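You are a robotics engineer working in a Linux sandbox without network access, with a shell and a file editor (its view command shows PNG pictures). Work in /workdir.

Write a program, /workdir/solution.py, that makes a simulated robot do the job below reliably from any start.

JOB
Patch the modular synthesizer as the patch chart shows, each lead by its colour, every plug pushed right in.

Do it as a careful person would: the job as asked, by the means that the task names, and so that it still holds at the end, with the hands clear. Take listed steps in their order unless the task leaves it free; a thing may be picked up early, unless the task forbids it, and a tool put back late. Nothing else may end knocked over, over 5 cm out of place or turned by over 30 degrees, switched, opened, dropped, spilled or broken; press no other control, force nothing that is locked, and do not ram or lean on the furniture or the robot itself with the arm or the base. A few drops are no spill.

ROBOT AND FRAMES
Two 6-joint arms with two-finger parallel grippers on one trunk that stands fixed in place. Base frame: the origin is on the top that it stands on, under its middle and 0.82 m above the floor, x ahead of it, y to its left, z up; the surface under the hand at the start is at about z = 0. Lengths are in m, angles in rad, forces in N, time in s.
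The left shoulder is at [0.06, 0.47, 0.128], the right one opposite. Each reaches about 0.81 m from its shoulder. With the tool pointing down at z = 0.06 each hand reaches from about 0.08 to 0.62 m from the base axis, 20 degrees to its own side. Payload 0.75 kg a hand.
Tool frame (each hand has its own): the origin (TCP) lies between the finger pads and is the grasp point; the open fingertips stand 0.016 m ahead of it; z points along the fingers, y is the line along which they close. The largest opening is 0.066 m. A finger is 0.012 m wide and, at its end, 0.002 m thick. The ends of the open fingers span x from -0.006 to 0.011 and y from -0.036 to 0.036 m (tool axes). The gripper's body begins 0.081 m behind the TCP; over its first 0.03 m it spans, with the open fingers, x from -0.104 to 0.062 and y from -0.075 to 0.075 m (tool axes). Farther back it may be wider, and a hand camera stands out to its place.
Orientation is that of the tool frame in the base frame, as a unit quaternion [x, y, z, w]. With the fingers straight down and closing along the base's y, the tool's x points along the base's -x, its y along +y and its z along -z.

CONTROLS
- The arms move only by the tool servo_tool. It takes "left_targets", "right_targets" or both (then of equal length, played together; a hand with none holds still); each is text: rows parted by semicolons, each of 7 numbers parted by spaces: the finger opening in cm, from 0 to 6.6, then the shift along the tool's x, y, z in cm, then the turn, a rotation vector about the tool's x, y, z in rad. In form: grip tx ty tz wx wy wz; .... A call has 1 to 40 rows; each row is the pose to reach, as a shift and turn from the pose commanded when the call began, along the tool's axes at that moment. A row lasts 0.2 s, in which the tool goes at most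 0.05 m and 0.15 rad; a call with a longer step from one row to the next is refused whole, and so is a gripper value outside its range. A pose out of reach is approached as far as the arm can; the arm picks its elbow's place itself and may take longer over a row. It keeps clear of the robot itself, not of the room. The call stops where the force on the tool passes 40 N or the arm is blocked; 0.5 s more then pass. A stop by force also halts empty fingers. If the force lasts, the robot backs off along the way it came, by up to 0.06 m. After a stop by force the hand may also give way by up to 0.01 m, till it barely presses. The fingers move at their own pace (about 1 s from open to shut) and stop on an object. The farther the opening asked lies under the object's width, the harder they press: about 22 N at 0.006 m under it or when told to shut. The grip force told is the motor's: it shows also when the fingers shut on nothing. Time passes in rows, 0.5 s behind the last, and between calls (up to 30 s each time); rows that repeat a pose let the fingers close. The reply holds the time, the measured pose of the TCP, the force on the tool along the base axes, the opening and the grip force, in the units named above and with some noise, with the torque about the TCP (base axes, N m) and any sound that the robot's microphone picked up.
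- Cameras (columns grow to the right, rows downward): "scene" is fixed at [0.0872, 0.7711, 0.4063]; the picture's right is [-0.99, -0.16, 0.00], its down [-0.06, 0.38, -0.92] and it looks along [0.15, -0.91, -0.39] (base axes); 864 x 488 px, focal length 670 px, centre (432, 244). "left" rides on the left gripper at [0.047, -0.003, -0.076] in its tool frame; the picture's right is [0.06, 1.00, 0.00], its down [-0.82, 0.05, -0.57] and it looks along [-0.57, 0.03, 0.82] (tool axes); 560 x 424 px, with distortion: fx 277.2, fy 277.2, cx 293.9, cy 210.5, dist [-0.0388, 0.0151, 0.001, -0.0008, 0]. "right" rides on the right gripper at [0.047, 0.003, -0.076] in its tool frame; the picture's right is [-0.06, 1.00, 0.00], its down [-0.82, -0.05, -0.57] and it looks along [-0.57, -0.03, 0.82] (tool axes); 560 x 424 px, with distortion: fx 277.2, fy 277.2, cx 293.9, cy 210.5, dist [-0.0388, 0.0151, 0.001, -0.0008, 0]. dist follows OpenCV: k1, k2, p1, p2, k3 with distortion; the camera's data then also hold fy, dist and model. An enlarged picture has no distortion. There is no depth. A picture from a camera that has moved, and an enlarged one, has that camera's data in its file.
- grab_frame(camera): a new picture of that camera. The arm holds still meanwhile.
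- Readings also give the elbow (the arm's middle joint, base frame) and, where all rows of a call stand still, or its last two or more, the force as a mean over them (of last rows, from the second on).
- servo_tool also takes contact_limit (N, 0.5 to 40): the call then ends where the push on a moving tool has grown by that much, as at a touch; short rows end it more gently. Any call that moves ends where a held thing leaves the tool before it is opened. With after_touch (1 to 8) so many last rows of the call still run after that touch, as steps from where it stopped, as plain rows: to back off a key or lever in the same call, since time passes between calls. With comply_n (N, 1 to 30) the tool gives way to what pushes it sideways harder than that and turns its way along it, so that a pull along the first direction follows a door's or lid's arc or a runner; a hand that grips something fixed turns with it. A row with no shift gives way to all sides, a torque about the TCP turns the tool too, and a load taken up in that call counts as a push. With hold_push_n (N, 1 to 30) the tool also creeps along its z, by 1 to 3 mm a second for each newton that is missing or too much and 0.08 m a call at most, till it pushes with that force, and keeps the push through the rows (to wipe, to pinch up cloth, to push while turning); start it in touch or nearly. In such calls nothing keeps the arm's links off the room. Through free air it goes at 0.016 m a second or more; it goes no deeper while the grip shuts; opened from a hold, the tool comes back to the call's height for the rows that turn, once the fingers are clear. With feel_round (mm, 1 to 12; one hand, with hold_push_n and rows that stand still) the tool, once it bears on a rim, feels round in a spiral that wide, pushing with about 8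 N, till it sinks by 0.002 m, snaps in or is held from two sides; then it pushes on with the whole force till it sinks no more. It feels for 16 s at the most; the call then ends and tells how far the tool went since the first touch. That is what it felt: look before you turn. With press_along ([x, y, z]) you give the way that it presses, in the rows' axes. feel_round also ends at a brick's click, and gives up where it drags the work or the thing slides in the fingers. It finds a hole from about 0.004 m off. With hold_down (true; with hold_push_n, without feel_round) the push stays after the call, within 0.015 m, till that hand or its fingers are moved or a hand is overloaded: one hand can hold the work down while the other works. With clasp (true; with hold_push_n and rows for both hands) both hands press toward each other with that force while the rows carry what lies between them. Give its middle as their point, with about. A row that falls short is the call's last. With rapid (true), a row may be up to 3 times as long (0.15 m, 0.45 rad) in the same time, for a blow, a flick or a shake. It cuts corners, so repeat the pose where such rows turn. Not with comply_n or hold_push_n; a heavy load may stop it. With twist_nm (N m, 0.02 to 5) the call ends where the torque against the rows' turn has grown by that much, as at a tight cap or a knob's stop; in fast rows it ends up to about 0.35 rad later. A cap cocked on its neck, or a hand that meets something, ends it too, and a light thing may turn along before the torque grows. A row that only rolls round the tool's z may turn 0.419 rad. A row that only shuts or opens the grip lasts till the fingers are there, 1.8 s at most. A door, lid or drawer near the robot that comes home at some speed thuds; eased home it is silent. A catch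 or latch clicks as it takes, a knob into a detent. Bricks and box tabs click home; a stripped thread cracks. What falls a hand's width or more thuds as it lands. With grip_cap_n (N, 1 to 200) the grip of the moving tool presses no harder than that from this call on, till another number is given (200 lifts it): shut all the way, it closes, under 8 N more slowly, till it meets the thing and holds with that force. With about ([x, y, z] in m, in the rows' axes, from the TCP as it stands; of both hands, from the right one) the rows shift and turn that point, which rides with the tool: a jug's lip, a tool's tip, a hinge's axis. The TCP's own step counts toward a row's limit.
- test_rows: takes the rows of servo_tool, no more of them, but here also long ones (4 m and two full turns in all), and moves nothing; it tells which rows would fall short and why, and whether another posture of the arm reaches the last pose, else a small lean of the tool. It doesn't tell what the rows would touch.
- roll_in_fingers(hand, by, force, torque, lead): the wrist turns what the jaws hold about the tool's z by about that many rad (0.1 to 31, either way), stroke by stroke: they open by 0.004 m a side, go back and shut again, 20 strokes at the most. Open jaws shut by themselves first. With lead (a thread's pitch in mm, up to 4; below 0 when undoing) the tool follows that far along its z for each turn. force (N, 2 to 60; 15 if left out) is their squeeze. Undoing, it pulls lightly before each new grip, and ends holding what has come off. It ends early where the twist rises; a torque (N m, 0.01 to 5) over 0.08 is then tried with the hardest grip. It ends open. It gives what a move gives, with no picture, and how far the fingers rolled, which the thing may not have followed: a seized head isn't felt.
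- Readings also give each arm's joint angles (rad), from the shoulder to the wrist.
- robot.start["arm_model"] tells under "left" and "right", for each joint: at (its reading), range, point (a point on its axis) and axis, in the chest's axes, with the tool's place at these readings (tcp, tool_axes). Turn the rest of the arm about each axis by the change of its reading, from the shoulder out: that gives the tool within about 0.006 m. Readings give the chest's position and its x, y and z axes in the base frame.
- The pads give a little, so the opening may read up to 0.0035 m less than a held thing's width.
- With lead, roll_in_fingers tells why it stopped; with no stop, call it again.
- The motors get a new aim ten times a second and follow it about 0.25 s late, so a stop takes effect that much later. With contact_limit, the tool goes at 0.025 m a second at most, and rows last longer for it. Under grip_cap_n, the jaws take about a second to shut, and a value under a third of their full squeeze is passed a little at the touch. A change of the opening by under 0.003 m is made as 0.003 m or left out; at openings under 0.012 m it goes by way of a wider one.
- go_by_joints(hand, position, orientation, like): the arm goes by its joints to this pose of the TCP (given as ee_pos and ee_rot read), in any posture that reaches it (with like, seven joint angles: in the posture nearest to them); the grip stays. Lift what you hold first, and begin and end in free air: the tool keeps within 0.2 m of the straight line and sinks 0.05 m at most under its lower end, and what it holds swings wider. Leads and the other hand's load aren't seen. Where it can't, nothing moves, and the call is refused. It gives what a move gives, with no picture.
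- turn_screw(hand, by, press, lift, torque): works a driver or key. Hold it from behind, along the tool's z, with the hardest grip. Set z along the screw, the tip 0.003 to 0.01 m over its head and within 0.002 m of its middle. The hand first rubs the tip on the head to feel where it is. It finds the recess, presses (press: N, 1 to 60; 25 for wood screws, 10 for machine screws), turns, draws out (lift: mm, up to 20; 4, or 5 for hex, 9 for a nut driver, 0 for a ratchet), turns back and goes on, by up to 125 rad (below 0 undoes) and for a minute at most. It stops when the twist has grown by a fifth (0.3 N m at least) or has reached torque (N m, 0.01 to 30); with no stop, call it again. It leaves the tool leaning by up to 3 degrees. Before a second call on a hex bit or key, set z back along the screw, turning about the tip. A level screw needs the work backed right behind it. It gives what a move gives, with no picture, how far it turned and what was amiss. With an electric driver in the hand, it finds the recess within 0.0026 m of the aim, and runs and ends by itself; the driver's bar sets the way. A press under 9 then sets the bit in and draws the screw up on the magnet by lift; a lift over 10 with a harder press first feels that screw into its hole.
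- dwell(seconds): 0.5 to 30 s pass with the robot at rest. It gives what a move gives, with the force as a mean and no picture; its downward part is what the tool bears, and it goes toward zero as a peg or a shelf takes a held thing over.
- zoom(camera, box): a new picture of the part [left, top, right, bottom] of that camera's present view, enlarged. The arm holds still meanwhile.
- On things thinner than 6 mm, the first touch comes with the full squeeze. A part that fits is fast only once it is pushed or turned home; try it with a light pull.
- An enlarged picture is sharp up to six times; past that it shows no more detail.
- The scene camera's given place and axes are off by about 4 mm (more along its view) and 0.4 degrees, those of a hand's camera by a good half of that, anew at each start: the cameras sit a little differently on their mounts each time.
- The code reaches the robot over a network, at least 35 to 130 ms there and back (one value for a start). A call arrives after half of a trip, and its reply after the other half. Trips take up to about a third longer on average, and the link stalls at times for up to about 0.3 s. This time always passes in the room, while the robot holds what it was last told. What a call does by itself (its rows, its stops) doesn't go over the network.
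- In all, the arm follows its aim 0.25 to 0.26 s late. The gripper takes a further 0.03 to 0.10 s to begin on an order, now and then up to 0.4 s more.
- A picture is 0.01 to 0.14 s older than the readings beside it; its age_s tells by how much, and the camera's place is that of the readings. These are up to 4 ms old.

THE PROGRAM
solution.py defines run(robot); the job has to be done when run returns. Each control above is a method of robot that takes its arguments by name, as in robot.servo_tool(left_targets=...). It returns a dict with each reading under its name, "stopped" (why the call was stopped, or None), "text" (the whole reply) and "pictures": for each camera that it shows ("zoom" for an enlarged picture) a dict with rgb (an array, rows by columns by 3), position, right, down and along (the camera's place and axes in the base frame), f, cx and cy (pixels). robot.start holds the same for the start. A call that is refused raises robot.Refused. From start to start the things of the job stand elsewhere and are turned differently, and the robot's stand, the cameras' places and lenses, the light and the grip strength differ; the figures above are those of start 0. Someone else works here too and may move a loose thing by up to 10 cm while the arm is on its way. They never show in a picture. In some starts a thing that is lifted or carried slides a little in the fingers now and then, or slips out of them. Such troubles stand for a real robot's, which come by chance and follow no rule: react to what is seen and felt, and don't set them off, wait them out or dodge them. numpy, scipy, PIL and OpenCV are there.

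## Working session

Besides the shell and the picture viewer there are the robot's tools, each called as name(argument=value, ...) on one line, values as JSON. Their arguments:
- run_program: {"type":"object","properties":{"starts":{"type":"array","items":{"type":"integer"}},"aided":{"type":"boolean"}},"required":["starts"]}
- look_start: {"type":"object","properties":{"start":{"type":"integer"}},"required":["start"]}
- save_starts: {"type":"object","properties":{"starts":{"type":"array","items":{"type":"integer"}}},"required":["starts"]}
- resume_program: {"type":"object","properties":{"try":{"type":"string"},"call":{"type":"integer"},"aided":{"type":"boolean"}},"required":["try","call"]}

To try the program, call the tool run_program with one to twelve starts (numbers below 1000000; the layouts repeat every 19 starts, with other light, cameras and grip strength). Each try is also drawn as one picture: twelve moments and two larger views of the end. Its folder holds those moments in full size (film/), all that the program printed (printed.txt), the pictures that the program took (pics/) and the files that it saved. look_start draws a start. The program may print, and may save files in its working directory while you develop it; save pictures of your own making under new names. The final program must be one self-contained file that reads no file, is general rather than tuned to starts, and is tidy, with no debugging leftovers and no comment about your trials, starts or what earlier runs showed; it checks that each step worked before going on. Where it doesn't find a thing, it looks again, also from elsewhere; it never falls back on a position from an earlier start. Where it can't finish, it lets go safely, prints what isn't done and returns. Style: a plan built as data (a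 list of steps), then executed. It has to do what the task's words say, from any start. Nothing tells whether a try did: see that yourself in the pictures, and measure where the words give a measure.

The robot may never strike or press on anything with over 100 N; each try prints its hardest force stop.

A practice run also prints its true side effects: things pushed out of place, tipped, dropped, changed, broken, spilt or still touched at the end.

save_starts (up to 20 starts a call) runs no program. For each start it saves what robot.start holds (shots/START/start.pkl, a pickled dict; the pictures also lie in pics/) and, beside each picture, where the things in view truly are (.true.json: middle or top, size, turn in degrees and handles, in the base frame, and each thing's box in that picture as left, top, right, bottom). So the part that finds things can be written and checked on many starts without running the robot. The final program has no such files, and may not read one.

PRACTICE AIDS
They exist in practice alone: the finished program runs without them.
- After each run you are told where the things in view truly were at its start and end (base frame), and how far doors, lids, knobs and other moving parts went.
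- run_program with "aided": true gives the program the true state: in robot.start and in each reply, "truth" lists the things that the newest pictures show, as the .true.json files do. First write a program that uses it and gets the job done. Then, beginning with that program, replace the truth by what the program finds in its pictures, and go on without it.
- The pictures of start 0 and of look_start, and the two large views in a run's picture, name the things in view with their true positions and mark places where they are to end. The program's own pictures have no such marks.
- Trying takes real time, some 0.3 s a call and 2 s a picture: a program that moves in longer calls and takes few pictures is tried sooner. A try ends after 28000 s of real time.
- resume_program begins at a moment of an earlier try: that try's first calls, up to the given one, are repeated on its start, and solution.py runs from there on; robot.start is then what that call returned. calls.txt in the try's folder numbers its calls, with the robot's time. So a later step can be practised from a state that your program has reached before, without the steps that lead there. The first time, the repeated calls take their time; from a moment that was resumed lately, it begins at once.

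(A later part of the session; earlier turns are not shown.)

```bash
cd /workdir; cat src/g_job.py
```

```text
# ---------------------------------------------------------------- moving about and looking

HOME_WITHIN, JAMMED_FROM = 0.0005, 0.0016


class Lead:
    """A patch lead: its colour and jacks, where a loose plug of it is about, and its plugs and cord as last seen."""

    def __init__(self, colour, *jacks):
        self.colour, self.name, self.jacks = colour, name_of(colour), list(jacks)
        self.place, self.loose, self.cord, self.pulls = None, [], None, 0


def persist(action, *arguments):
    """Do something, with up to three tries."""
    for _ in range(2):
        try:
            return action(*arguments)
        except Trouble as trouble:
            say(f"{trouble}; trying again")
    return action(*arguments)


def patch_of(centre, half):
    """A few points that span a level patch."""
    return centre + box(half[0] * np.linspace(-1, 1, 5), half[1] * np.linspace(-1, 1, 5), (0,))


def tinge(view, lead, place):
    """How much of a lead's colour a view shows where a plug would stand in the jack at `place`."""
    return view.sample(likeness(view, lead.colour), along_plug((place, -UP))[None]).mean()


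def agree(views):
    """Shift the cameras of some close views so that all show the jacks where the first does; returns its shift."""
    known = [view for view in views if view.shift is not None]
    for view in known[1:]:
        view.place, view.shift = view.place + known[0].shift - view.shift, known[0].shift
    return known[0].shift if known else np.zeros(3)


class Workplace:
    """The two hands, and what they have seen.

    `plugged` jacks hold a plug, `home` ones one that is right in, and `unseen` ones didn't show theirs lately.
    """

    def __init__(self, robot):
        self.link = Link(robot)
        self.hands = left, right = [Hand(self.link, name) for name in HANDS]
        self.room = Room([hand.chain.shoulder for hand in self.hands])
        left.other, right.other = right, left
        for hand in self.hands:
            hand.parked = hand.chain.true_joints(np.array([0.3, 0.9 * hand.chain.shoulder[1], 0.25]), tool_axes(np.pi))
        self.panel, self.chart, self.leads = None, None, []
        self.plugged, self.home, self.unseen = set(), set(), set()

    def go(self, hand, q):
        """Take a hand to a posture by a clear way; an empty other hand makes room if need be."""
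        other = hand.other
        if hand.chain.room(q) < 0:
            raise Trouble(f"the {hand.name} hand can't reach that far")
        near = other.hold is None and hand_gap(hand, q, hand.opening(), (other.joints(), other.opening())) < 0.02
        path = None if near else self.room.route(hand, q)
        if path is None and other.hold is None and np.abs(other.joints() - other.parked).max() > 0.1:
            self.park(other)
            path = self.room.route(hand, q)
        if path is None:
            raise Trouble(f"the {hand.name} hand finds no clear way")
        hand.follow(path)
        hand.rest()

    def park(self, hand):
        path = self.room.route(hand, hand.parked)
        if path is None:
            raise Trouble(f"the {hand.name} hand finds no way out")
        hand.follow(path)

    def go_to_see(self, hands, points, distances, wish, other=None):
        """Take the best placed of some empty hands to where it sees these points, and the other out of its sight."""
        options = [(*self.room.viewpoint(hand, points, distances, wish, other), hand)
                   for hand in hands if hand.hold is None]
        q, _, hand = min(options, key=lambda option: option[1])
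        if q is None:
            raise Trouble(f"no hand can look at {np.round(points.mean(0), 2)}")
        hand.grip, rest = WIDE, hand.other
        if rest.hold is None and other is None:
            hidden = [1 - np.mean(in_sight(hand.imagine(q, WIDE, (posture, WIDE)), points))
                      for posture in (rest.joints(), rest.parked)]
            if hidden[0] > hidden[1] + 0.05:
                self.park(rest)
        self.go(hand, q)
        return hand

    def views_of(self, points, distances, most, look=lambda hand: hand.look(), along=-UP, apart=0.55, steepest=1.0):
        """The growing list of up to so many pictures of some points, each from a new side, from the second on."""
        views = []
        while len(views) < most:
            wish = looking(along, [unit(points.mean(0) - view.place) for view in views], apart, steepest)
            views.append(look(persist(self.go_to_see, self.hands, points, distances, wish)))
            if len(views) > 1:
                yield views

    def jack_view(self, hand, jacks):
        """An enlarged view of some jacks; its `shift` tells how far off it shows them, or those near by."""
        places = np.array([self.panel.jack(jack) for jack in jacks])
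        view = hand.look(places.mean(0) + 0.017 * UP, 0.1 + norm(np.ptp(places, axis=0)) / 2)
        rings = self.panel.rings(view, 0.0025)
        empty = set(rings) - self.plugged
        shifts = [view.on_level([rings[jack]], PANEL_Z)[0] - self.panel.jack(jack)
                  for jack in empty & set(jacks) or empty or rings]
        view.shift = np.median(shifts, 0) if shifts else None
        return view

    def refurnish(self, but=None):
        cords = [lead.cord for lead in self.leads if lead.cord is not None]
        self.room.furnish(self.panel, self.chart, self.plugged - {but}, cords)

    def seated(self, lead):
        """The plugs of a lead that are in their jacks."""
        return [(self.panel.jack(jack), -UP) for jack in lead.jacks if jack in self.plugged]

    def calibrate(self):
        """Find the panel, and fit both arms' errors to views of it."""
        calibration = Calibration(dict(zip(HANDS, self.hands)))
        for hand in self.hands:
            hand.grip = WIDE
        for x, y in ((0.28, -0.06), (0.3, -0.18), (0.3, 0.06), (0.22, -0.1), (0.37, -0.1), (0.22, 0.06), (0.37, 0.06)):
            hand = self.go_to_see(self.hands, patch_of([x, y, PANEL_Z], (0.07, 0.21)), (0.28, 0.42), looking())
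            if calibration.add(hand.look()):
                break
        else:
            raise Trouble("the synthesizer is not to be seen")
        self.room.furnish(calibration.panel)
        for hand in self.hands[::-1]:
            self.park(hand.other)
            good = 0
            for q in calibration.viewpoints(hand, 8):
                self.go(hand, q)
                good += calibration.add(hand.look())
            if good < 5:
                raise Trouble(f"the {hand.name} camera can't make out the panel")
        self.panel = calibration.panel
        self.refurnish()

    def read_chart(self):
        """Read the leads off the chart, which leans behind the synthesizer."""
        frame, readings, sightings = np.array([Y, unit([0.6, 0, 0.8]), unit([0.8, 0, -0.6])]), [], []
        middle, sights = self.panel.centre + [0.29, 0.0, 0.07], []
        for shift in (0.0, 0.0, 0.1, -0.1, 0.0, 0.05, -0.05, 0.17, -0.17):
            points = middle + box(np.linspace(-0.13, 0.13, 7) + shift * (not readings), (-0.05, 0, 0.05), (0,)) @ frame
            view = self.go_to_see(self.hands, points, (0.38, 0.46), looking(frame[2], sights[:2], 0.35)).look()
            discs, colours = chart_discs(view)
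            if not discs:
                continue
            readings.append((view, discs))
            sightings.append(colours)
            sights.append(view.rays([np.mean(list(discs.values()), 0)])[0])
            middle = nearest_point([view.place for view, _ in readings], sights, middle)
            patch = read_patch(sightings)
            if patch:
                self.chart, self.leads = chart_corners(readings, middle), [Lead(*lead) for lead in patch]
                return self.refurnish()
        raise Trouble("the chart can't be read")

    def zones(self):
        """The middles of the patches in which leads may lie."""
        around = [(0, 0.23), (0, -0.23), (0, 0), (-0.15, 0.1), (-0.15, -0.1), (0.13, 0.1), (0.13, -0.1),
                  (0, 0.38), (0, -0.38)]
        return self.panel.world(np.c_[around, np.full(len(around), 0.02 - PANEL_Z)])

    def spot_plugs(self, lead, views, near, within):
        """Note the loose plugs of a lead that some views show: those neither in a jack nor marks on the chart."""
        seats = np.reshape([self.panel.jack(jack) + z * UP for jack in self.plugged
                            for z in (0.012, 0.024, 0.036)], (-1, 3))
        plugs = [plug for plug in search_plugs(views, lead.colour, near, within) if middle_of(plug)[2] > 0.003
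                 and Body([self.chart]).distance(middle_of(plug)) > 0.002
                 and np.all(norm(seats - middle_of(plug)) > 0.0095)]
        if plugs:
            lead.loose, lead.place = plugs[:2 - len(self.seated(lead))], middle_of(plugs[0])
        return plugs

    def find_leads(self):
        """See where the leads lie, on either side of the synthesizer."""
        for middle in self.zones()[:2]:
            views = next(self.views_of(patch_of(middle, (0.14, 0.04)), (0.27, 0.36), 2))
            for lead in self.leads:
                self.spot_plugs(lead, views, middle, 0.25)

    def whereabouts(self, lead):
        """The places at which to look for a loose plug of a lead, the likeliest first."""
        places, zones = [] if lead.place is None else [lead.place], self.zones()
        for place, _ in self.seated(lead):
            places = [there + unit(place - there) * [1, 1, 0] * beyond(norm(place - there), 0.23) for there in places]
            places += [] if lead.cord is None else [lead.cord[-1]]
            zones = zones[norm(zones - place) < CORD + 0.08]
        return places + list(zones[np.argsort(norm(zones - places[0]))] if places else zones)

    def locate(self, lead):
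        """Look for a loose plug of a lead: first where it is thought to be, then all round."""
        for i, place in enumerate(self.whereabouts(lead)):
            for views in self.views_of(patch_of(place, (0.06, 0.06)), (0.24, 0.36), 3 if i < 2 else 2):
                if self.spot_plugs(lead, views, place, 0.25):
                    return
        raise Trouble(f"no loose {lead.name} plug is to be seen")

    def place_panel(self, views):
        """Find the synthesizer in views from above, whether or not it has been moved; tells whether that worked."""
        panels = [refine_panel(view, self.panel if len(self.panel.rings(view)) >= 3 else guess_panel(view, self.panel))
                  for view in views]
        stands = np.reshape([panel.stand for panel in panels if panel], (-1, 3))
        alike = max(([other for other in stands if norm((other - stand) * [1, 1, 0.1]) < 0.003] for stand in stands),
                    key=len, default=[])
        if len(alike) < 2:
            return sum(len(self.panel.rings(view)) for view in views) >= 4
        panel = Panel(*np.mean(alike, 0))
        if norm(panel.world(GRID) - self.panel.world(GRID)).max() > 0.0017:
            self.panel = panel
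        return True

    def trace(self, lead, views):
        """Note how a lead with a plug in a jack runs; tells whether the views bear that out."""
        plugs, lead.loose = self.seated(lead), []
        if len(plugs) == 1:
            self.spot_plugs(lead, views, plugs[0][0], CORD + 0.05)
        lead.cord, score = trace_cord(views, lead.colour, *(plugs + lead.loose)[:2])
        return score > 0.2 and len(plugs + lead.loose) == 2

    def survey(self):
        """Look from above: where the synthesizer stands, whether its plugs are still there, and how the cords run."""
        for hand in self.hands:
            if hand.hold is None and brush(hand.pose(), AJAR, self.room.cords, 0.06) > 0:
                self.park(hand)
        carried = any(hand.hold for hand in self.hands)
        leads = [lead for lead in self.leads if self.seated(lead) and not (carried and lead.cord is None)]
        points = np.vstack([patch_of(self.panel.centre + 0.05 * UP, (0.11, 0.18))]
                           + [patch_of(self.whereabouts(lead)[0], (0.04, 0.03))
                              for lead in leads if len(self.seated(lead)) == 1])
        placed = False
        for views in self.views_of(points, (0.32, 0.42), 5):
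            placed = placed or (len(views) > 2 and self.place_panel(views))
            leads = [lead for lead in leads if not (placed and self.trace(lead, views))]
            if placed and not leads:
                break
        if not placed:
            raise Trouble("the synthesizer is not to be seen")
        for lead in self.leads:
            lead.cord = lead.cord if self.seated(lead) else None
        self.unseen = {jack for lead in self.leads for jack in self.home.intersection(lead.jacks)
                       if max(tinge(view, lead, self.panel.jack(jack)) for view in views) < 0.65}
        self.refurnish()

    def close_views(self, jacks, most):
        """The growing list of close views of the plugs in some jacks, from their sides."""
        points = np.vstack([along_plug((self.panel.jack(jack), -UP)) for jack in jacks])
        along = unit(0.5 * X - np.sign(points[:, 1].mean()) * 0.5 * Y - UP)
        for views in self.views_of(points, (0.24, 0.36), most, lambda hand: self.jack_view(hand, jacks),
                                   along, 0.8, 0.84):
            yield views, agree(views)

    def examine(self, lead, jack):
        """The plug in a jack as it stands; None if there is none."""
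        place = self.panel.jack(jack)
        for views, shift in self.close_views([jack], 5):
            height = measure_seat(views, lead.colour, place + shift)
            if height is not None:
                return place + shift + height * UP, -UP
        plug = measure_plug(views, lead.colour, (place + 0.004 * UP, -UP))
        if plug is not None and norm((plug[0] - place)[:2]) < 0.004:
            return plug
        if np.median([tinge(view, lead, place) for view in views]) > 0.45:
            raise Trouble(f"the {lead.name} plug in jack {jack} can't be made out")
        return None


# ---------------------------------------------------------------- the job

STIFFNESS = np.array([200.0, 215.0, 230.0, 70.0, 60.0, 10.0])
FAULTS = (Trouble, ArithmeticError, ValueError, cv2.error)
TRIES, ROUNDS = 9, 3


def covers(lead, jack):
    """Whether a lead, its cord laid to the back, would lie over a jack."""
    offsets = JACKS[jack] - np.linspace(*(JACKS[key] for key in lead.jacks), 20)
    return np.any((np.abs(offsets[:, 1]) < 0.02) & (offsets[:, 0] > -0.01))


class Job(Workplace):
    """The steps of the plan, and what they are made of."""

    # ---- taking a plug

    def choose_grasp(self, lead, plugs, setting_costs, favourite=None):
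        """The best grasp of one of some loose plugs.  If even that is awkward, the plug is pulled free first."""
        grasps = [self.room.plan_grasp(hand, plug, setting_costs) for hand in self.hands for plug in plugs]
        grasp = min(filter(None, grasps), key=lambda grasp: grasp.cost - 12 * (grasp.hand is favourite), default=None)
< truncated lines 300-504 >
...s = [self.jack_view(eye, [jack]) for eye in (hand, hand.other)]
        place = self.panel.jack(jack) + agree(views)
        return views, place, measure_seat(views, lead.colour, place)

    def push_home(self, hand, lead, jack, place, rot):
        """Push a plug that is in its jack until it is seen to be home, and let it go.

        One whose seat stays hidden passes as home only when it has been gripped and pushed a second time.
        """
        again = jack in self.plugged
        self.plugged.add(jack)
        if lead.cord is None:
            lead.cord = arch((place, -UP), self.room.far_end)
        for forces in ((2, 5, 8, 10, 12, 14, 15), (5, 9, 12, 15, 17), (6, 10, 14, 17, 20), (6, 10, 14, 17, 20)):
            self.push(hand, *aim((place, -UP), hand.hold, rot, 0.02), forces)
            hand.rest()
            views, place, height = self.standing(hand, lead, jack)
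            if height is None or height < HOME_WITHIN:
                break
            plug = place + height * UP, -UP
            hand.hold = to_tool(hand.pose(), measure_plug(views, lead.colour, plug) or plug)
            if not is_upright(hand.hold):
                break
        else:
            if height > JAMMED_FROM:
                self.draw_out(hand, lead, jack)
                raise Trouble(f"the {lead.name} plug jams in jack {jack}")
        self.let_go(hand, 0.019, 0.04)
        self.refurnish()
        _, _, height = self.standing(hand, lead, jack)
        if not (again if height is None else height < HOME_WITHIN):
            raise Trouble(f"the {lead.name} plug is not seen to be home in jack {jack}")
        self.home.add(jack)

    def draw_out(self, hand, lead, jack):
        """Take a plug out of its jack again and lay it down, so that a loop of its cord can spring open."""
        hand.move(*raised(hand.pose(), 0.022), pace=0.004)
        self.plugged.discard(jack)
        hand.move(*raised(hand.pose(), 0.05))
        self.lay_down(hand, lead)

    def press_again(self, lead, jack):
        """Look at a jack in which a plug was left, and push that home if it stands out."""
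        plug, hold = self.examine(lead, jack), hold_at(UPRIGHT, ON_BARREL)
        if plug is None:
            self.plugged.discard(jack)
            lead.place = self.panel.jack(jack)
            raise Trouble(f"jack {jack} has no plug in it")
        if plug[0][2] < PANEL_Z + HOME_WITHIN:
            return self.home.add(jack)
        cord = lead.cord if jack == lead.jacks[0] or len(self.seated(lead)) == 1 else lead.cord[::-1]
        self.room.far_end, self.room.tethered = (cord[-1] - (BARREL + RELIEF) * UP, -UP), len(self.seated(lead)) == 2
        self.refurnish(but=jack)
        options = [(*self.room.plan_setting(hand, hold, plug[0], cord[8]), hand) for hand in self.hands]
        pose, _, hand = min(options, key=lambda option: option[1])
        if pose is None:
            raise Trouble(f"no hand can reach jack {jack}")
        hand.grip = 0.019
        self.go(hand, hand.chain.true_joints(*backed(pose, 0.05)))
        self.watch(hand, pose, self.panel.jack(jack), [])
        views = [self.jack_view(eye, [jack]) for eye in (hand, hand.other)]
        place = self.panel.jack(jack) + agree(views)
        plug = measure_plug(views, lead.colour, plug) or plug
        self.close_on(hand, hold, aim((plug[0], -UP), hold, pose[1]))
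        hand.hold = to_tool(hand.pose(), (place + (plug[0][2] - PANEL_Z) * UP, -UP))
        self.push_home(hand, lead, jack, place, pose[1])

    # ---- moving cords

    def pull_cord(self, cord, pulls, anchor):
        """Take a cord with the hand that can best do one of the pulls; returns where it was left, or None.

        The grip is light, so that a cord drawn taut slips through it and doesn't drag the synthesizer.
        """
        options = [(*self.room.plan_pull(hand, cord, pulls), hand) for hand in self.hands if pulls]
        _, rot, path, hand = min(options, key=lambda option: option[0], default=(None,) * 4)
        if path is None:
            return None
        self.park(hand.other)
        hand.grip = AJAR
        self.go(hand, hand.chain.true_joints(*backed((path[0], rot), 0.04)))
        hand.move(path[0], rot, pace=0.015)
        hand.settle(path[0], rot, 0.002, PAD, 2)
        hand.set_grip(0.0)
        hand.set_grip(0.0, force=3)
        if hand.read("grasp_force") < 9:
            hand.follow(hand.chain.true_joints(path[1:], rot), pace=0.015)
        else:
            path = path[:1]
        hand.set_grip(AJAR)
        hand.follow([hand.joints(), *self.room.plan_parting(hand, (path[-1], rot), anchor)])
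        if len(path) == 1:
            raise Trouble(f"the {hand.name} hand has missed the cord")
        return path[-1] + rot @ PAD

    def pull_free(self, lead, plug):
        """Drag a plug that no hand can take to a free spot, by its cord; tells whether a hand could do so."""
        views = list(self.views_of(along_plug(plug, np.linspace(0, 0.1, 11)), (0.24, 0.36), 3))[-1]
        cord, _ = trace_cord(views, lead.colour, measure_plug(views, lead.colour, plug) or plug, length=0.17)
        tops = [top_of(seated) for seated in self.seated(lead)] or [cord[-1] * [1, 1, 0]]
        targets = tops[0] * [1, 1, 0] + self.room.rng.uniform([-0.2, -0.2, 0.04], [0.2, 0.2, 0.06], (3000, 3))
        costs, pulls = 60 * beyond(0.07, self.room.free_space(targets)) + 30 * beyond(0.2, norm(targets[:, :2])), []
        for k in range(4, len(cord) - 1, 2):
            reach, ways = 0.82 * (CORD - k * STEP), norm(targets[:, None] - cord[[0, k]])
            totals = (costs + unless(norm(targets - tops[0]) < reach) + 3 * ways[:, 0]
                      + 30 * beyond(0.04, ways.min(1)) + 0.1 * k)
            pulls.append((k, swing(cord[k], targets[np.argmin(totals)], tops, [reach]), totals.min()))
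        target = self.pull_cord(cord, pulls, tops[0])
        lead.place = lead.place if target is None else target * [1, 1, 0.4]
        return target is not None

    def dress(self, lead, places):
        """Bend the loop of a finished lead over, so that it lies low and away from some places."""
        tops, s = lead.cord[[0, -1]], np.linspace(0, 1, 12)[:, None, None]
        targets = tops.mean(0) * [1, 1, 0] + self.room.rng.uniform([-0.14, -0.14, 0.06], [0.14, 0.14, 0.12], (6000, 3))
        loops = np.vstack([(1 - s) ** 2 * top + 2 * s * (1 - s) * (top + 0.03 * UP) + s ** 2 * targets for top in tops])
        harm = nuisance(loops, places)
        costs = (60 * harm.max(0) + 200 * harm.mean(0) + 15 * targets[:, 2] - 5 * self.panel.local(targets)[:, 0]
                 + unless(self.room.free_space(targets) > 0.026))
        for other in self.leads:
            if other.place is not None and len(self.seated(other)) < 2:
                costs += 15 * beyond(0.12, norm((targets - other.place)[:, :2]))
        pulls, lengths = [], least_lengths(lead.cord)
        for k in range(len(lead.cord) // 4, 3 * len(lead.cord) // 4 + 1, 2):
            reaches = 0.8 * lengths[k]
            slack = reaches - norm(targets[:, None] - tops)
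            totals = (costs + unless(slack.min(1) > 0) + 15 * slack.sum(1) + 60 * (CORD - lengths[k].sum())
                      + 40 * beyond(CORD / 3, lengths[k].min()))
            if totals.min() < np.inf:
                pulls.append((k, swing(lead.cord[k], targets[np.argmin(totals)], tops, reaches), totals.min()))
        target = self.pull_cord(lead.cord, pulls, tops.mean(0))
        if target is None:
            raise Trouble("no hand can take the cord")
        lead.cord = loops[:, np.argmin(norm(targets - target))]

    def tidy(self):
        """Bend the finished cords out of the way of the jacks that are still empty."""
        places = np.array([self.panel.jack(jack) for lead in self.leads
                           for jack in lead.jacks if jack not in self.plugged])
        leads = [lead for lead in self.leads if self.home.issuperset(lead.jacks)] if len(places) else []
        for _ in range(3):
            lead = max(leads, key=lambda lead: nuisance(lead.cord, places).max(), default=None)
            if lead is None or nuisance(lead.cord, places).max() < 0.022:
                return
            leads.remove(lead)
            try:
                self.dress(lead, places)
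            except Trouble as trouble:
                say(f"{lead.name} lead: {trouble}")
            self.regroup()

    # ---- the steps

    def lay_down(self, hand, lead):
        """Put the plug in a hand down on a free spot near by, and let it go."""
        q = self.room.plan_laying(hand)
        path = None if q is None else self.room.route(hand, q)
        if path is not None:
            hand.follow(path)
        self.lose(hand, lead)
        self.let_go(hand, AJAR, 0.04)

    def lose(self, hand, lead):
        """Note that the plug of a lead has left a hand."""
        lead.place = hand.pose()[0] * [1, 1, 0] + 0.03 * UP
        lead.cord = arch(self.room.far_end, to_world(hand.pose(), hand.hold))

    def regroup(self):
        """Open the hands that hold no plug, and see how things stand."""
        for hand in self.hands:
            if hand.hold is None and hand.grip < AJAR:
                self.let_go(hand, AJAR, 0.04)
        self.refurnish()
        self.survey()

    def recover(self, lead, jack, give_up):
        """After trouble, part the hands.  One keeps a loose plug, or lays it down if `give_up`."""
        holders = [hand for hand in self.hands if hand.hold and jack not in self.plugged]
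        keeper = next((hand for hand in holders if hand.grips_plug()), None)
        if holders and keeper is None:
            self.lose(holders[0], lead)
        for hand in self.hands:
            if hand is not keeper and hand.grip < WIDE:
                self.let_go(hand, max(hand.grip, 0.019), 0.04)
        if keeper and give_up:
            self.lay_down(keeper, lead)
        self.refurnish()
        if give_up or keeper is None:
            self.survey()

    def plug_in(self, lead, jack):
        """Get a plug of a lead home in a jack."""
        failures = 0
        for hand in self.hands:
            hand.balked = []
        for attempt in range(TRIES):
            try:
                if attempt:
                    self.recover(lead, jack, failures > 3)
                if jack in self.plugged:
                    return self.press_again(lead, jack)
                hand = next((hand for hand in self.hands if hand.hold), None)
                if hand is None:
                    hand, failures = self.pick_up(lead, jack), 0
                for _ in range(3):
                    if is_upright(hand.hold):
                        return self.set_plug(hand, lead, jack)
                    hand = self.hand_over(hand, lead, jack)
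                raise Trouble("the plug doesn't come upright")
            except FAULTS as fault:
                say(f"{lead.name} lead, jack {jack}: {fault}; trying again")
                failures += 1
                for hand in self.hands:
                    if hand.grip < WIDE:
                        hand.balked.append(hand.joints())
        self.recover(lead, jack, True)
        raise Trouble(f"the {lead.name} lead is not home in jack {jack}")

    def still_home(self, lead, jack):
        """Look closely at a plug that was home, and tell whether it still is."""
        try:
            plug = self.examine(lead, jack)
            if plug is None or plug[0][2] > PANEL_Z + HOME_WITHIN:
                self.home.discard(jack)
        except Trouble as trouble:
            say(trouble)
        return jack in self.home

    def mend(self):
        """Put back any plug that has come out of its jack."""
        for lead in self.leads:
            for jack in self.unseen.intersection(lead.jacks):
                if not self.still_home(lead, jack):
                    self.plug_in(lead, jack)
                    self.survey()

    def inspect(self):
        """Look at all plugs once more, a few at a time, and closely at those that leave a doubt."""
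        leads = {jack: lead for lead in self.leads for jack in lead.jacks if jack in self.home}
        for column in range(0, 6, 2):
            heights = {jack: None for jack in leads if jack[0] in (column, column + 1)}
            for views, shift in self.close_views(list(heights), 4) if heights else ():
                for jack in [jack for jack in heights if heights[jack] is None]:
                    heights[jack] = measure_seat(views, leads[jack].colour, self.panel.jack(jack) + shift)
                if None not in heights.values():
                    break
            for jack, height in heights.items():
                if height is None or height > HOME_WITHIN:
                    self.still_home(leads[jack], jack)

    def withdraw(self):
        """Let go of everything, and take both hands clear."""
        for hand in self.hands:
            if hand.grip < AJAR:
                self.let_go(hand, AJAR, 0.04)
        for hand in sorted(self.hands, key=lambda hand: -hand.pose()[0][2]):
            persist(self.go, hand, hand.parked)

    # ---- the plan

    def undone(self):
        return [(lead, jack) for lead in self.leads for jack in lead.jacks if jack not in self.home]

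    def patch_steps(self):
        """The steps for what is still undone.  Leads that would lie over other leads' jacks come last."""
        steps, left = [], [lead for lead in self.leads if not self.home.issuperset(lead.jacks)]
        while left:
            lead = min(left, key=lambda lead: (
                sum(covers(lead, jack) for other in left if other is not lead for jack in other.jacks),
                min(lead.jacks)))
            left.remove(lead)
            place = self.panel.centre if lead.place is None else lead.place
            for jack in sorted(set(lead.jacks) - self.home, key=lambda jack: norm(self.panel.jack(jack) - place)):
                steps += [("plug_in", lead, jack), ("survey",)]
            steps += [("tidy",), ("mend",)]
        return steps + [("inspect",)]


def execute(job, plan):
    """Carry out the steps of a plan; tells whether all of them worked."""
    worked = True
    for action, *arguments in plan:
        try:
            getattr(job, action)(*arguments)
        except FAULTS as fault:
            say(f"{action} did not work out: {fault}")
            worked = False
    return worked


def run(robot):
    job = Job(robot)
    preparation = [("calibrate",), ("read_chart",), ("find_leads",)]
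    ready = all(any(execute(job, [step]) for _ in range(ROUNDS)) for step in preparation)
    for _ in range(ROUNDS):
        if ready and job.undone():
            execute(job, job.patch_steps())
    execute(job, [("withdraw",)])
    if not job.leads:
        say("Not done: no lead is patched.")
    for lead, jack in job.undone():
        say(f"Not done: the {lead.name} lead is not home in the jack in column {jack[0] + 1}, row {jack[1] + 1}.")
```

```bash
cd /workdir; sed -n 295,510p src/g_job.py
```

```text
    def choose_grasp(self, lead, plugs, setting_costs, favourite=None):
        """The best grasp of one of some loose plugs.  If even that is awkward, the plug is pulled free first."""
        grasps = [self.room.plan_grasp(hand, plug, setting_costs) for hand in self.hands for plug in plugs]
        grasp = min(filter(None, grasps), key=lambda grasp: grasp.cost - 12 * (grasp.hand is favourite), default=None)
        if grasp is None or grasp.cost > 16 * 3 ** lead.pulls:
            lead.pulls += 1
            if self.pull_free(lead, plugs[0]):
                raise Trouble(f"the {lead.name} plug had to be pulled free")
        if grasp is None:
            raise Trouble(f"no hand can take the {lead.name} plug")
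        return grasp

    def pick_up(self, lead, jack):
        """Take a loose plug of a lead; returns the hand that holds it."""
        if not lead.loose:
            self.locate(lead)
        plugs, lead.loose, seated = lead.loose, [], self.seated(lead)
        hold, toward = hold_at(UPRIGHT, ON_BARREL), top_of((seated + plugs)[0])
        costs = {hand.name: self.room.plan_setting(hand, hold, self.panel.jack(jack), toward)[1] for hand in self.hands}
        grasp = self.choose_grasp(lead, plugs, costs)
        hand, lead.place, above = grasp.hand, middle_of(grasp.plug), backed(grasp.pose, 0.05)
        far_end = (seated + [plug for plug in plugs if plug is not grasp.plug] + plugs)[0]
        sight = unit(lead.place - hand.camera_at(*above)[0])
        self.go_to_see([hand], along_plug(grasp.plug), (0.17, 0.3), looking(-UP, [sight], 0.6))
        aside = hand.look(lead.place, 0.1)
        hand.grip = AJAR
        self.go(hand, hand.chain.true_joints(*above))
        plug = measure_plug([hand.look(lead.place, 0.1), aside], lead.colour, grasp.plug)
        if plug is None:
            raise Trouble(f"the {lead.name} plug is not where it was seen")
        grasp = self.choose_grasp(lead, [plug], costs, hand)
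        hand = grasp.hand
        hand.grip = grasp.opening
        self.go(hand, hand.chain.true_joints(*backed(grasp.pose, 0.04)))
        self.close_on(hand, grasp.hold, grasp.pose)
        self.room.far_end, self.room.tethered = far_end, bool(seated)
        lead.cord, lead.place = None, lead.place if seated else middle_of(far_end)
        self.refurnish()
        hand.move(*raised(hand.pose(), 0.04))
        self.check_held(hand)
        return hand

    def close_on(self, hand, hold, pose):
        """Go in along the fingers and grip a plug."""
        hand.move(*backed(pose, 0.009))
        hand.settle(*backed(pose, 0.009), 0.0015, PAD, 2)
        hand.move(*pose, pace=0.004)
        for within in (0.0015, 0.0015, 0.002, 0.0025, 0.003, 0.003):
            landed = hand.settle(*pose, 0.0007, PAD, 3)
            hand.rest()
            if norm(hand.miss(*pose, PAD)) < (0.004 if landed else within):
                break
        else:
            raise Trouble(f"the {hand.name} hand doesn't get to the plug")
        hand.set_grip(0.0)
        self.check_held(hand)
        hand.hold = hold

    def check_held(self, hand):
        if not hand.grips_plug():
            raise Trouble(f"the {hand.name} hand has no plug in its fingers")

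    def let_go(self, hand, opening, way):
        """Open the fingers and back out along them, as far as the arm can."""
        hand.set_grip(opening)
        hand.hold, pose = None, hand.pose()
        ways = way * np.linspace(0.25, 1, 4)
        postures = hand.chain.true_joints(*backed(pose, ways[:, None]))
        clear = (hand.chain.room(postures) > 0.0) & ((ways < 0.056) | (self.room.gap(hand, postures, opening) > 0.01))
        if clear[0]:
            hand.move(*backed(pose, ways[np.cumprod(clear).sum() - 1]))
        hand.rest()

    def hand_over(self, giver, lead, jack):
        """Pass the plug to the other hand: upright if it is held by its pin, and else by its pin."""
        taker, meeting = giver.other, self.room.plan_meeting(giver, self.panel.jack(jack))
        if meeting is None:
            raise Trouble("the hands find no way to meet")
        q, pose, hold = meeting
        self.go(giver, q)
        self.check_held(giver)
        taker.grip = AJAR
        self.go(taker, taker.chain.true_joints(*backed(pose, 0.06)))
        taker.move(*backed(pose, 0.03))
        taker.rest()
        guess = to_world(giver.pose(), giver.hold)
        plug = measure_plug([eye.look(middle_of(guess), 0.08) for eye in (taker, giver)], lead.colour, guess)
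        if plug is None:
            raise Trouble(f"the {lead.name} plug can't be made out in the {giver.name} hand")
        giver.hold, pose = to_tool(giver.pose(), plug), aim(plug, hold, pose[1], 0.05)
        if gripper(AJAR).gap(pose, gripper(giver.opening()), giver.pose()) < -0.001:
            raise Trouble("the plug has shifted in the fingers")
        self.close_on(taker, hold, pose)
        self.let_go(giver, AJAR, 0.1)
        self.check_held(taker)
        return taker

    # ---- setting a plug

    def bring_over(self, hand, jack):
        """Bring an upright plug high over its jack; returns the pose at which it will be home."""
        for _ in range(3):
            panel, place = self.panel, self.panel.jack(jack)
            pose, _ = self.room.plan_setting(hand, hand.hold, place, top_of(self.room.far_end))
            if pose is None:
                raise Trouble(f"the {hand.name} hand can't reach jack {jack}")
            self.go(hand, hand.chain.true_joints(*raised(pose, 0.07)))
            self.check_held(hand)
            if len(panel.rings(hand.look())) < 3:
                self.survey()
            if self.panel is panel:
                return pose
        raise Trouble("the synthesizer is not where it was")

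    def watch(self, hand, pose, place, sights):
        """Place the other hand's camera so that it sees a plug go into its jack, from the side and from a new one."""
        postures = np.vstack([hand.chain.true_joints(*raised(pose, (0.02, 0.0, 0.07))),
                              hand.chain.true_joints(*backed(pose, 0.05))])
        points = place + np.array([0.0, 0.004, 0.008, 0.011, 0.014, 0.017, 0.02, 0.024, 0.03, 0.04])[:, None] * UP
        heading, novelty = unit(pose[1][:2, 0]), looking(np.zeros(3), sights, 0.45)

        def wish(sights):
            return 2.5 * (unit(sights[:, :2]) @ heading) ** 2 + 8 * (sights[:, 2] + 0.62) ** 2 + novelty(sights)

        self.go_to_see([hand.other], points, (0.25, 0.42), wish, (postures, 0.012))
        sights.append(unit(place - hand.other.camera_at(*hand.other.pose())[0]))

    def sight_pin(self, hand, lead, jack, pose, sights):
        """Measure the plug that hovers over a jack; returns the jack's place as the holder sees it."""
        views = [self.jack_view(eye, [jack]) for eye in (hand, hand.other)[:1 + bool(sights)]]
        held = views[0].tcp, views[0].tool_axes
        for _ in range(3):
            self.watch(hand, pose, self.panel.jack(jack), sights)
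            views.append(self.jack_view(hand.other, [jack]))
            shift, rough = agree(views), measure_plug(views, lead.colour, to_world(held, hand.hold))
            plug, sure = measure_pin(views, lead.colour, rough or to_world(held, hand.hold))
            if sure:
                break
        if not sure and rough is None:
            raise Trouble(f"the {lead.name} plug can't be made out in the {hand.name} hand")
        hand.hold = to_tool(held, plug)
        return self.panel.jack(jack) + shift

    def set_plug(self, hand, lead, jack):
        """Bring an upright plug to its jack, slip it in and push it home."""
        (p, rot), sights, nudge = self.bring_over(hand, jack), [], np.zeros(3)
        for _ in range(4):
            hand.move(p + 0.02 * UP, rot, pace=0.015)
            hand.settle(p + 0.02 * UP, rot, 0.003, hand.hold[0], 2)
            hand.rest()
            self.check_held(hand)
            place = self.sight_pin(hand, lead, jack, (p, rot), sights)
            if not is_upright(hand.hold):
                break
            p, rot = aim((place + nudge, -UP), hand.hold, rot)
            if self.enter(hand, p, rot):
                return self.push_home(hand, lead, jack, place, rot)
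            nudge -= 0.5 * self.stray(hand, lead, jack)
            nudge -= unit(nudge) * beyond(norm(nudge), 0.0014)
        hand.move(p + 0.07 * UP, rot)
        raise Trouble(f"the pin doesn't find jack {jack}" if is_upright(hand.hold)
                      else "the plug has shifted in the fingers")

    def stray(self, hand, lead, jack):
        """How far beside its jack both cameras see the tip of a pin that didn't go in."""
        views = [self.jack_view(eye, [jack]) for eye in (hand, hand.other)]
        place = self.panel.jack(jack) + agree(views)
        plug, _ = measure_pin(views, lead.colour, to_world((views[0].tcp, views[0].tool_axes), hand.hold))
        return (plug[0] + PIN * plug[1] - place) * [1, 1, 0]

    def height(self, hand, p, rot):
        """How far the plug in a hand is above where the pose (p, rot) has it."""
        return hand.miss(p, rot, hand.hold[0])[2]

    def enter(self, hand, p, rot):
        """Slip the pin into the jack with a light push; tells whether it is in.

        The joints stick and slip, so the pin is aimed over and over until it stops on the arc
        along which the shoulder will take it to the hole.
        """
        tip = hand.hold[0] + PIN * hand.hold[1]
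        for within in np.linspace(0.0003, 0.0008, 14):
            off, arc = hand.miss(p + PIN * UP, rot, tip), hand.chain.jacobian(hand.joints(), tip)[:, 1]
            if norm(off - arc * off[2] / arc[2]) < within and -0.0005 < off[2] < 0.0065:
                break
            hand.move(p + PIN * UP + arc * np.clip(off[2], 0.002, 0.0045) / arc[2], rot, pace=0.003)
        hand.sink(off[2] + 0.004, tip)
        if self.height(hand, p, rot) > 0.0105:
            self.push(hand, p, rot, (2, 4))
        if self.height(hand, p, rot) > 0.0112:
            return False
        travel = hand.chain.true_joints(p, rot) - hand.chain.true_joints(p + PIN * UP, rot)
        hand.way = np.sign(travel) * [0, 1, 1, 1, 1, 1]
        return True

    def push(self, hand, p, rot, forces):
        """Push straight down.  The soft joints would push askew, so each is wound up by its share."""
        pad, side = hand.hold[0] - hand.hold[1] * slant_and_behind(hand.hold)[1], np.zeros(3)
        for force in forces:
            q = hand.chain.true_joints(p + beyond(self.height(hand, p, rot), 0.003) * UP, rot)
            wind = hand.chain.jacobian(q, hand.hold[0]).T @ (side - force * UP) / STIFFNESS
            hand.servo([hand.chain.read_pose(q + hand.lead[:, 0] + hand.lead[:, 1] * hand.way + wind)] * 3)
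            side[:2] -= 600 * hand.miss(p, rot, pad)[:2]
            if force >= 8 and self.height(hand, p, rot) < 0.0:
                break

    def standing(self, hand, lead, jack):
        """Both cameras' views of a plug in its jack, the jack's place in them, and how far the plug stands out."""
        views = [self.jack_view(eye, [jack]) for eye in (hand, hand.other)]
        place = self.panel.jack(jack) + agree(views)
        return views, place, measure_seat(views, lead.colour, place)

    def push_home(self, hand, lead, jack, place, rot):
        """Push a plug that is in its jack until it is seen to be home, and let it go.
```

```bash
cd /workdir; ls runs/041_start21 | head -30; ls runs/041_start21/pics | wc -l; grep -n "STATE\|SAY" runs/041_start21/log.txt | cut -c1-200
```

```text
calls.txt
film
film.png
log.txt
pics
printed.txt
s0093_pick_up.jpg
s0111_hand_over.jpg
s0133_hand_over.jpg
s0170_set_plug.jpg
s0200_pick_up.jpg
s0219_hand_over.jpg
s0251_set_plug.jpg
s0273_pull_cord.jpg
s0301_pick_up.jpg
s0324_hand_over.jpg
s0357_set_plug.jpg
s0409_pick_up.jpg
s0432_hand_over.jpg
s0452_hand_over.jpg
s0493_set_plug.jpg
s0518_pull_cord.jpg
s0547_pick_up.jpg
s0567_hand_over.jpg
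s0583_hand_over.jpg
s0614_set_plug.jpg
s0655_pick_up.jpg
s0687_hand_over.jpg
s0712_hand_over.jpg
s0771_set_plug.jpg
1258
18:[75 116s] STATE 0 call 75
53:[182 278s] STATE 1 call 182
89:[282 449s] STATE 2 call 282
120:[369 589s] STATE 3 call 369
130:[377 615s] SAY yellow lead,jack (0,1): the right hand finds no clear way; trying again
182:[528 871s] STATE 4 call 528
222:[635 1046s] STATE 5 call 635
281:[807 1316s] STATE 6 call 807
321:[896 1451s] STATE 7 call 896
336:[926 1523s] SAY purple lead,jack (4,1): the right hand has missed the cord; trying again
364:[985 1629s] SAY purple lead,jack (4,1): the left hand can't reach jack (4,1); trying again
367:[988 1632s] SAY purple lead,jack (4,1): the left hand can't reach jack (4,1); trying again
370:[991 1635s] SAY purple lead,jack (4,1): the left hand can't reach jack (4,1); trying again
373:[994 1638s] SAY purple lead,jack (4,1): the left hand can't reach jack (4,1); trying again
396:[1048 1733s] SAY purple lead,jack (4,1): the plug has shifted in the fingers; trying again
427:[1154 1864s] SAY purple lead,jack (4,1): the purple plug jams in jack (4,1); trying again
499:[1339 2186s] STATE 8 call 1339
514:[1369 2242s] SAY orange lead,jack (5,0): the orange plug can't be made out in the right hand; trying again
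524:[1411 2301s] SAY orange lead,jack (5,0): the left hand doesn't get to the plug; trying again
564:[1505 2470s] STATE 9 call 1505
580:[1584 2639s] SAY orange lead,jack (3,2): no loose orange plug is to be seen; trying again
608:[1683 2858s] SAY orange lead,jack (3,2): no loose orange plug is to be seen; trying again
636:[1777 3066s] SAY orange lead,jack (3,2): no loose orange plug is to be seen; trying again
664:[1859 3255s] SAY orange lead,jack (3,2): the orange plug is not where it was seen; trying again
692:[1959 3461s] SAY orange lead,jack (3,2): no loose orange plug is to be seen; trying again
721:[2057 3662s] SAY orange lead,jack (3,2): no loose orange plug is to be seen; trying again
751:[2125 3803s] SAY orange lead,jack (3,2): the right hand was stopped: stopped in row 16 (right hand): the held thing left the tool; the commanded pose is now the measured one; trying again
779:[2225 4002s] SAY orange lead,jack (3,2): no loose orange plug is to be seen; trying again
807:[2325 4213s] SAY orange lead,jack (3,2): no loose orange plug is to be seen; trying again
821:[2340 4245s] SAY plug_in did not work out: the orange lead is not home in jack (3,2)
839:[2364 4305s] SAY blue lead: the right hand has missed the cord
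853:[2382 4348s] STATE 10 call 2382
903:[2495 4548s] STATE 11 call 2495
983:[2678 4875s] STATE 12 call 2678
1029:[2820 5120s] STATE 13 call 2820
1064:[2894 5247s] STATE 15 call 2894
```

```bash
cd /workdir; sed -n 853,985p runs/041_start21/log.txt | cut -c1-230; ls runs/041_start21 | grep "^s2"
```

```text
[2382 4348s] STATE 10 call 2382
[2382 4348s] plug_in green (5,1)
[2382 4348s] pick_up green (5,1)
[2382 4348s]  grasp left None {'left': (1.0),'right': (0.9)}
[2382 4348s]  grasp left None {'left': (1.0),'right': (0.9)}
[2382 4348s]  grasp right ((2.7),'[11.5 0.  9.3][-75.  0.]',(0.024)) {'left': (1.0),'right': (0.9)}
[2382 4348s]  grasp right ((2.4),'[16.3 0. 11.5][90. 0.]',(0.024)) {'left': (1.0),'right': (0.9)}
[2389 4367s]  measure [482,481] ([ 325.9,-184.7, 13.1],[-0.03,1.,-0.07],'d',[-0.6,1.2,-0.6],[0.9,0.98])
[2389 4367s]  grasp left None {'left': (1.0),'right': (0.9)}
[2389 4367s]  grasp right ((2.5),'[15.9 0. 14.9][75. 0.]',(0.024)) {'left': (1.0),'right': (0.9)}
[2395 4375s]  grip force 25.2
[2395 4375s]  close_on ('right','[15.9 0. 14.9][75. 0.]','w',0.0086,'at',[ 326.7,-202.7, 24.5],'z',[-0.01,0.19,-0.98],'err',[ 0.3,0.3,-0.2])
[2397 4376s] hand_over right green (5,1)
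[2405 4389s]  measure [483,484] ([ 371.3,-179.7,172.4],[0.34,0.64,0.69],'d',[ 0.5,-0.7,0.5],[0.9,0.86])
[2411 4396s]  miss left [-0.1 -1. -2.1] [2.0,-7.4,0.2]
[2415 4400s]  miss left [-0.4 -0.4 2.9] [-0.8,1.6,0.5]
[2419 4404s]  grip force 25.2
[2419 4404s]  close_on ('left','[10.6 0. 15.8][-120.  0.]','w',0.0023,'at',[ 369.2,-166.6,184.2],'z',[ 0.65,-0.54,-0.53],'err',[-0.,-0.1,-1.7])
[2423 4407s] hand_over left green (5,1)
[2432 4421s]  measure [485,486] ([ 276.,-111.8,213.3],[ 0.08,0.98,-0.21],'d',[0.2,0.5,2.8],[0.97,0.87])
[2436 4426s]  grip force 24.7
[2436 4426s]  close_on ('right','[ 8.8 0. 23.3][25. 0.]','w',0.009,'at',[ 274.3,-135.1,219.7],'z',[ 0.08,0.82,-0.57],'err',[ 0.1,0.7,-0.2])
[2440 4430s] set_plug right green (5,1)
[2451 4449s]  measure [488,489] ([ 269.2,-112.5, 71.5],[-0.,-0.04,-1. ],'d',[-0.7,-0.6,-2.1],[0.76,0.96])
[2451 4449s]  pin [488,489] True dtip [ 0.1 0.3 -0.4] [0.7 1. ] [1. 1.] shift [[0.4,0.4],[0.4,0.4]]
[2451 4449s]  sight_pin ('right','[ 9.3 -0.7 25.8][25. 0.]')
[2454 4454s]  sink [ 269. -109.5  56.1] [ 268.5 -109.4  51.7]
[2456 4457s]  push ((4.0),[-1.8,0.6,11.4]
[2456 4457s]  enter (True,(4.0),[-1.8,0.6,11.4],'x',[-0.08,0.9,-0.42])
[2459 4460s]  push ((-1.4),[-1.3,-1.0,13.7]
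[2462 4461s]  seat green [490,491] -0.2
[2467 4465s]  seat green [492,493] -0.2
[2468 4465s] survey
[2486 4517s]  place_panel (True,[286.9, 9.6, 6. ])
[2486 4517s]  trace red [494,495,496] 2 0.43 zmax 121.8 mid [297. 105. 54.]
[2486 4517s]  trace yellow [494,495,496] 2 0.58 zmax 113.0 mid [385. 104. 83.]
[2486 4517s]  trace blue [494,495,496] 2 0.47 zmax 141.0 mid [338. 21. 123.]
[2486 4517s]  search green [494,495,496] [[500.0,-24.0,26.0],[0.2,-0.1,-1.0],0.72)]
[2486 4517s]  trace green [494,495,496] 1 0.48 zmax 174.5 mid [ 286. -199. 170.]
[2486 4517s]  trace purple [494,495,496] 2 0.51 zmax 111.6 mid [348. -9. 97.]
[2486 4517s]  search orange [494,495,496] []
[2486 4517s]  trace orange [494,495,496] 1 0.46 zmax 135.6 mid [ 197. -175. 130.]
[2491 4535s]  search green [494,495,496,497] [[500.0,-24.0,26.0],[0.2,-0.1,-1.0],0.72)]
[2491 4535s]  trace green [494,495,496,497] 1 0.53 zmax 173.2 mid [ 283. -198. 170.]
[2491 4535s]  search orange [494,495,496,497] []
[2491 4535s]  trace orange [494,495,496,497] 1 0.48 zmax 135.8 mid [ 197. -177. 130.]
[2495 4548s]  search green [494,495,496,497,498] [[500.0,-24.0,26.0],[0.2,-0.1,-1.0],0.72)]
[2495 4548s]  trace green [494,495,496,497,498] 1 0.46 zmax 172.4 mid [ 285. -197. 170.]
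[2495 4548s]  search orange [494,495,496,497,498] []
[2495 4548s]  trace orange [494,495,496,497,498] 1 0.53 zmax 135.5 mid [ 197. -176. 131.]
[2495 4548s] STATE 11 call 2495
[2495 4548s] plug_in green (2,1)
[2495 4548s] pick_up green (2,1)
[2495 4548s] locate green
[2502 4570s]  search green [499,500] []
[2505 4576s]  search green [499,500,501] [[265.0,-162.0,17.0],[0.0,-0.1,-1.0],0.88),[268.0,-112.0,53.0],[-0.0,-0.0,-1.0],0.76)]
[2505 4576s]  grasp left None {'left': (1.9),'right': (2.3)}
[2505 4576s]  grasp right ((5.4),'[15.9 0. 14.9][75. 0.]',(0.024)) {'left': (1.9),'right': (2.3)}
[2513 4594s]  search green [503,502] [[267.0,-169.0,22.0],[-0.2,0.3,-1.0],0.71)]
[2513 4594s]  measure [503,502] ([ 264.9,-159.3, 22.1],[ 0.,-0.07,-1. ],'d',[0.1,2.4,4.7],[0.95,0.48])
[2513 4594s]  grasp left None {'left': (1.9),'right': (2.3)}
[2513 4594s]  grasp right ((5.2),'[15.9 0. 14.9][75. 0.]',(0.024)) {'left': (1.9),'right': (2.3)}
[2521 4602s]  miss right [-0.9 0.1 -2.5] [0.4,-0.1,-0.9]
[2526 4608s]  grip force 25.5
[2526 4608s]  close_on ('right','[15.9 0. 14.9][75. 0.]','w',0.009,'at',[ 268.4,-167.6, 41.3],'z',[-0.3,0.9,-0.33],'err',[ 0.4,-0.,-0.6])
[2528 4609s] hand_over right green (2,1)
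[2528 4609s]  route right hand_over 22 brush [(2,(1.0))] stretch 0.171
[2537 4623s]  measure [504,505] ([350.2,11.1,210.3],[ 0.99,0.15,-0.07],'d',[-1.1,-1.2,0. ],[0.9,0.59])
[2543 4629s]  miss left [-2. -0.7 0.9] [3.4,-2.0,1.7]
[2547 4633s]  miss left [ 0.4 0.6 -1.6] [1.6,-1.0,0.0]
[2552 4638s]  grip force 25.0
[2552 4638s]  close_on ('left','[10.6 0. 15.8][-120.  0.]','w',0.002,'at',[366.4,21.5,212.1],'z',[-0.39,-0.77,-0.51],'err',[ 0.4,1.,-2.2])
[2556 4642s] hand_over left green (2,1)
[2566 4662s]  measure [506,507] ([335.8,-21.9,255. ],[-0.03,0.9,-0.43],'d',[ 1.8,-1.2,7.8],[0.97,0.83])
[2571 4668s]  grip force 24.3
[2571 4668s]  close_on ('right','[ 8.8 0. 23.3][25. 0.]','w',0.009,'at',[336.6,-43.9,266.4],'z',[-0.03,0.67,-0.74],'err',[ 0.2,-0.2,-0.6])
[2575 4672s] set_plug right green (2,1)
[2579 4680s] survey
[2589 4698s]  place_panel (True,[358.4, 7.2,522.4])
[2589 4698s]  trace red [509,510,511] 2 0.27 zmax 103.4 mid [334. 76. 77.]
[2589 4698s]  trace yellow [509,510,511] 2 0.44 zmax 112.3 mid [396. 136. 84.]
[2589 4698s]  trace blue [509,510,511] 2 0.27 zmax 140.9 mid [403. 34. 114.]
[2589 4698s]  trace purple [509,510,511] 2 0.13 zmax 117.0 mid [374. -68. 56.]
[2589 4698s]  search orange [509,510,511] []
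[2589 4698s]  trace orange [509,510,511] 1 0.3 zmax 111.8 mid [ 515. -182.  83.]
[2592 4707s]  trace purple [509,510,511,512] 2 0.05 zmax 107.1 mid [382. -91. 20.]
[2592 4707s]  search orange [509,510,511,512] []
[2592 4707s]  trace orange [509,510,511,512] 1 0.19 zmax 114.3 mid [ 514. -178.  87.]
[2596 4720s]  trace purple [509,510,511,512,513] 2 -0.16 zmax 106.7 mid [465. -60. 65.]
[2596 4720s]  search orange [509,510,511,512,513] []
[2596 4720s]  trace orange [509,510,511,512,513] 1 0.16 zmax 108.3 mid [ 516. -188.  80.]
[2606 4740s]  measure [515,516] ([328.3,17.2,71.5],[ 0.02,0.02,-1. ],'d',[ 0.7,-0.4,-3. ],[0.92,0.94])
[2606 4740s]  pin [515,516] True dtip [-0.1 -0.  0.1] [0.9 0.9] [0.8 0.9] shift [[0.4,0.1],[0.4,0.1]]
[2606 4740s]  sight_pin ('right','[10. -0.7 26. ][24. -0.]')
[2614 4751s]  sink [330.3 18.8 56.3] [331.  18.6 52.7]
[2616 4753s]  push ((7.0),[2.1,4.4,5.5]
[2616 4753s]  enter (True,(7.0),[2.1,4.4,5.5],'x',[-0.65,-0.65,-0.4 ])
[2621 4759s]  push ((-0.9),[2.7,6.7,16.6]
[2624 4760s]  seat green [517,518] -0.6
[2629 4764s]  seat green [519,520] 0.1
[2630 4764s] survey
[2632 4770s]  route right survey 27 brush [(0,(5.3)),(1,(4.1)),(2,(2.2)),(3,(1.4)),(4,(0.9))] stretch 0
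[2643 4795s]  place_panel (True,[358.4, 7.2,522.4])
[2643 4795s]  trace red [521,522,523] 2 0.21 zmax 105.6 mid [326. 69. 76.]
[2643 4795s]  trace yellow [521,522,523] 2 0.33 zmax 116.2 mid [396. 137. 83.]
[2643 4795s]  trace blue [521,522,523] 2 0.33 zmax 140.2 mid [393. 36. 120.]
[2643 4795s]  trace green [521,522,523] 2 0.48 zmax 139.0 mid [406. 13. 135.]
[2643 4795s]  trace purple [521,522,523] 2 0.23 zmax 116.2 mid [380. -64. 44.]
[2643 4795s]  search orange [521,522,523] []
[2643 4795s]  trace orange [521,522,523] 1 0.41 zmax 108.4 mid [ 517. -185.  81.]
[2646 4803s]  search orange [521,522,523,524] []
[2646 4803s]  trace orange [521,522,523,524] 1 0.39 zmax 108.1 mid [ 517. -185.  81.]
[2650 4813s]  search orange [521,522,523,524,525] [[431.0,-90.0,50.0],[0.0,0.0,-1.0],0.71)]
[2650 4813s]  trace orange [521,522,523,524,525] 1 0.43 zmax 107.6 mid [ 517. -185.  82.]
[2650 4813s] tidy
[2650 4813s] inspect
[2657 4833s]  seat red [526,527] -0.1
[2657 4833s]  seat red [526,527] -0.0
[2657 4833s]  seat yellow [526,527] -0.1
[2657 4833s]  seat blue [526,527] 0.1
[2664 4846s]  seat yellow [528,529] -0.5
[2664 4846s]  seat blue [528,529] 0.1
[2664 4846s]  seat green [528,529] 0.2
[2664 4846s]  seat purple [528,529] -0.0
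[2671 4862s]  seat green [530,531] 2.3
[2671 4862s]  seat purple [530,531] -0.2
[2671 4862s]  seat orange [530,531] 0.4
[2671 4862s] still_home green (5,1)
[2671 4862s] examine green (5,1)
[2678 4875s]  seat green [532,533] 2.4
[2678 4875s] STATE 12 call 2678
[2678 4875s] plug_in orange (3,2)
[2678 4875s] pick_up orange (3,2)
s2397_pick_up.jpg
s2423_hand_over.jpg
s2440_hand_over.jpg
s2468_set_plug.jpg
s2528_pick_up.jpg
s2556_hand_over.jpg
s2575_hand_over.jpg
s2630_set_plug.jpg
s2728_pick_up.jpg
s2761_hand_over.jpg
s2800_set_plug.jpg
```

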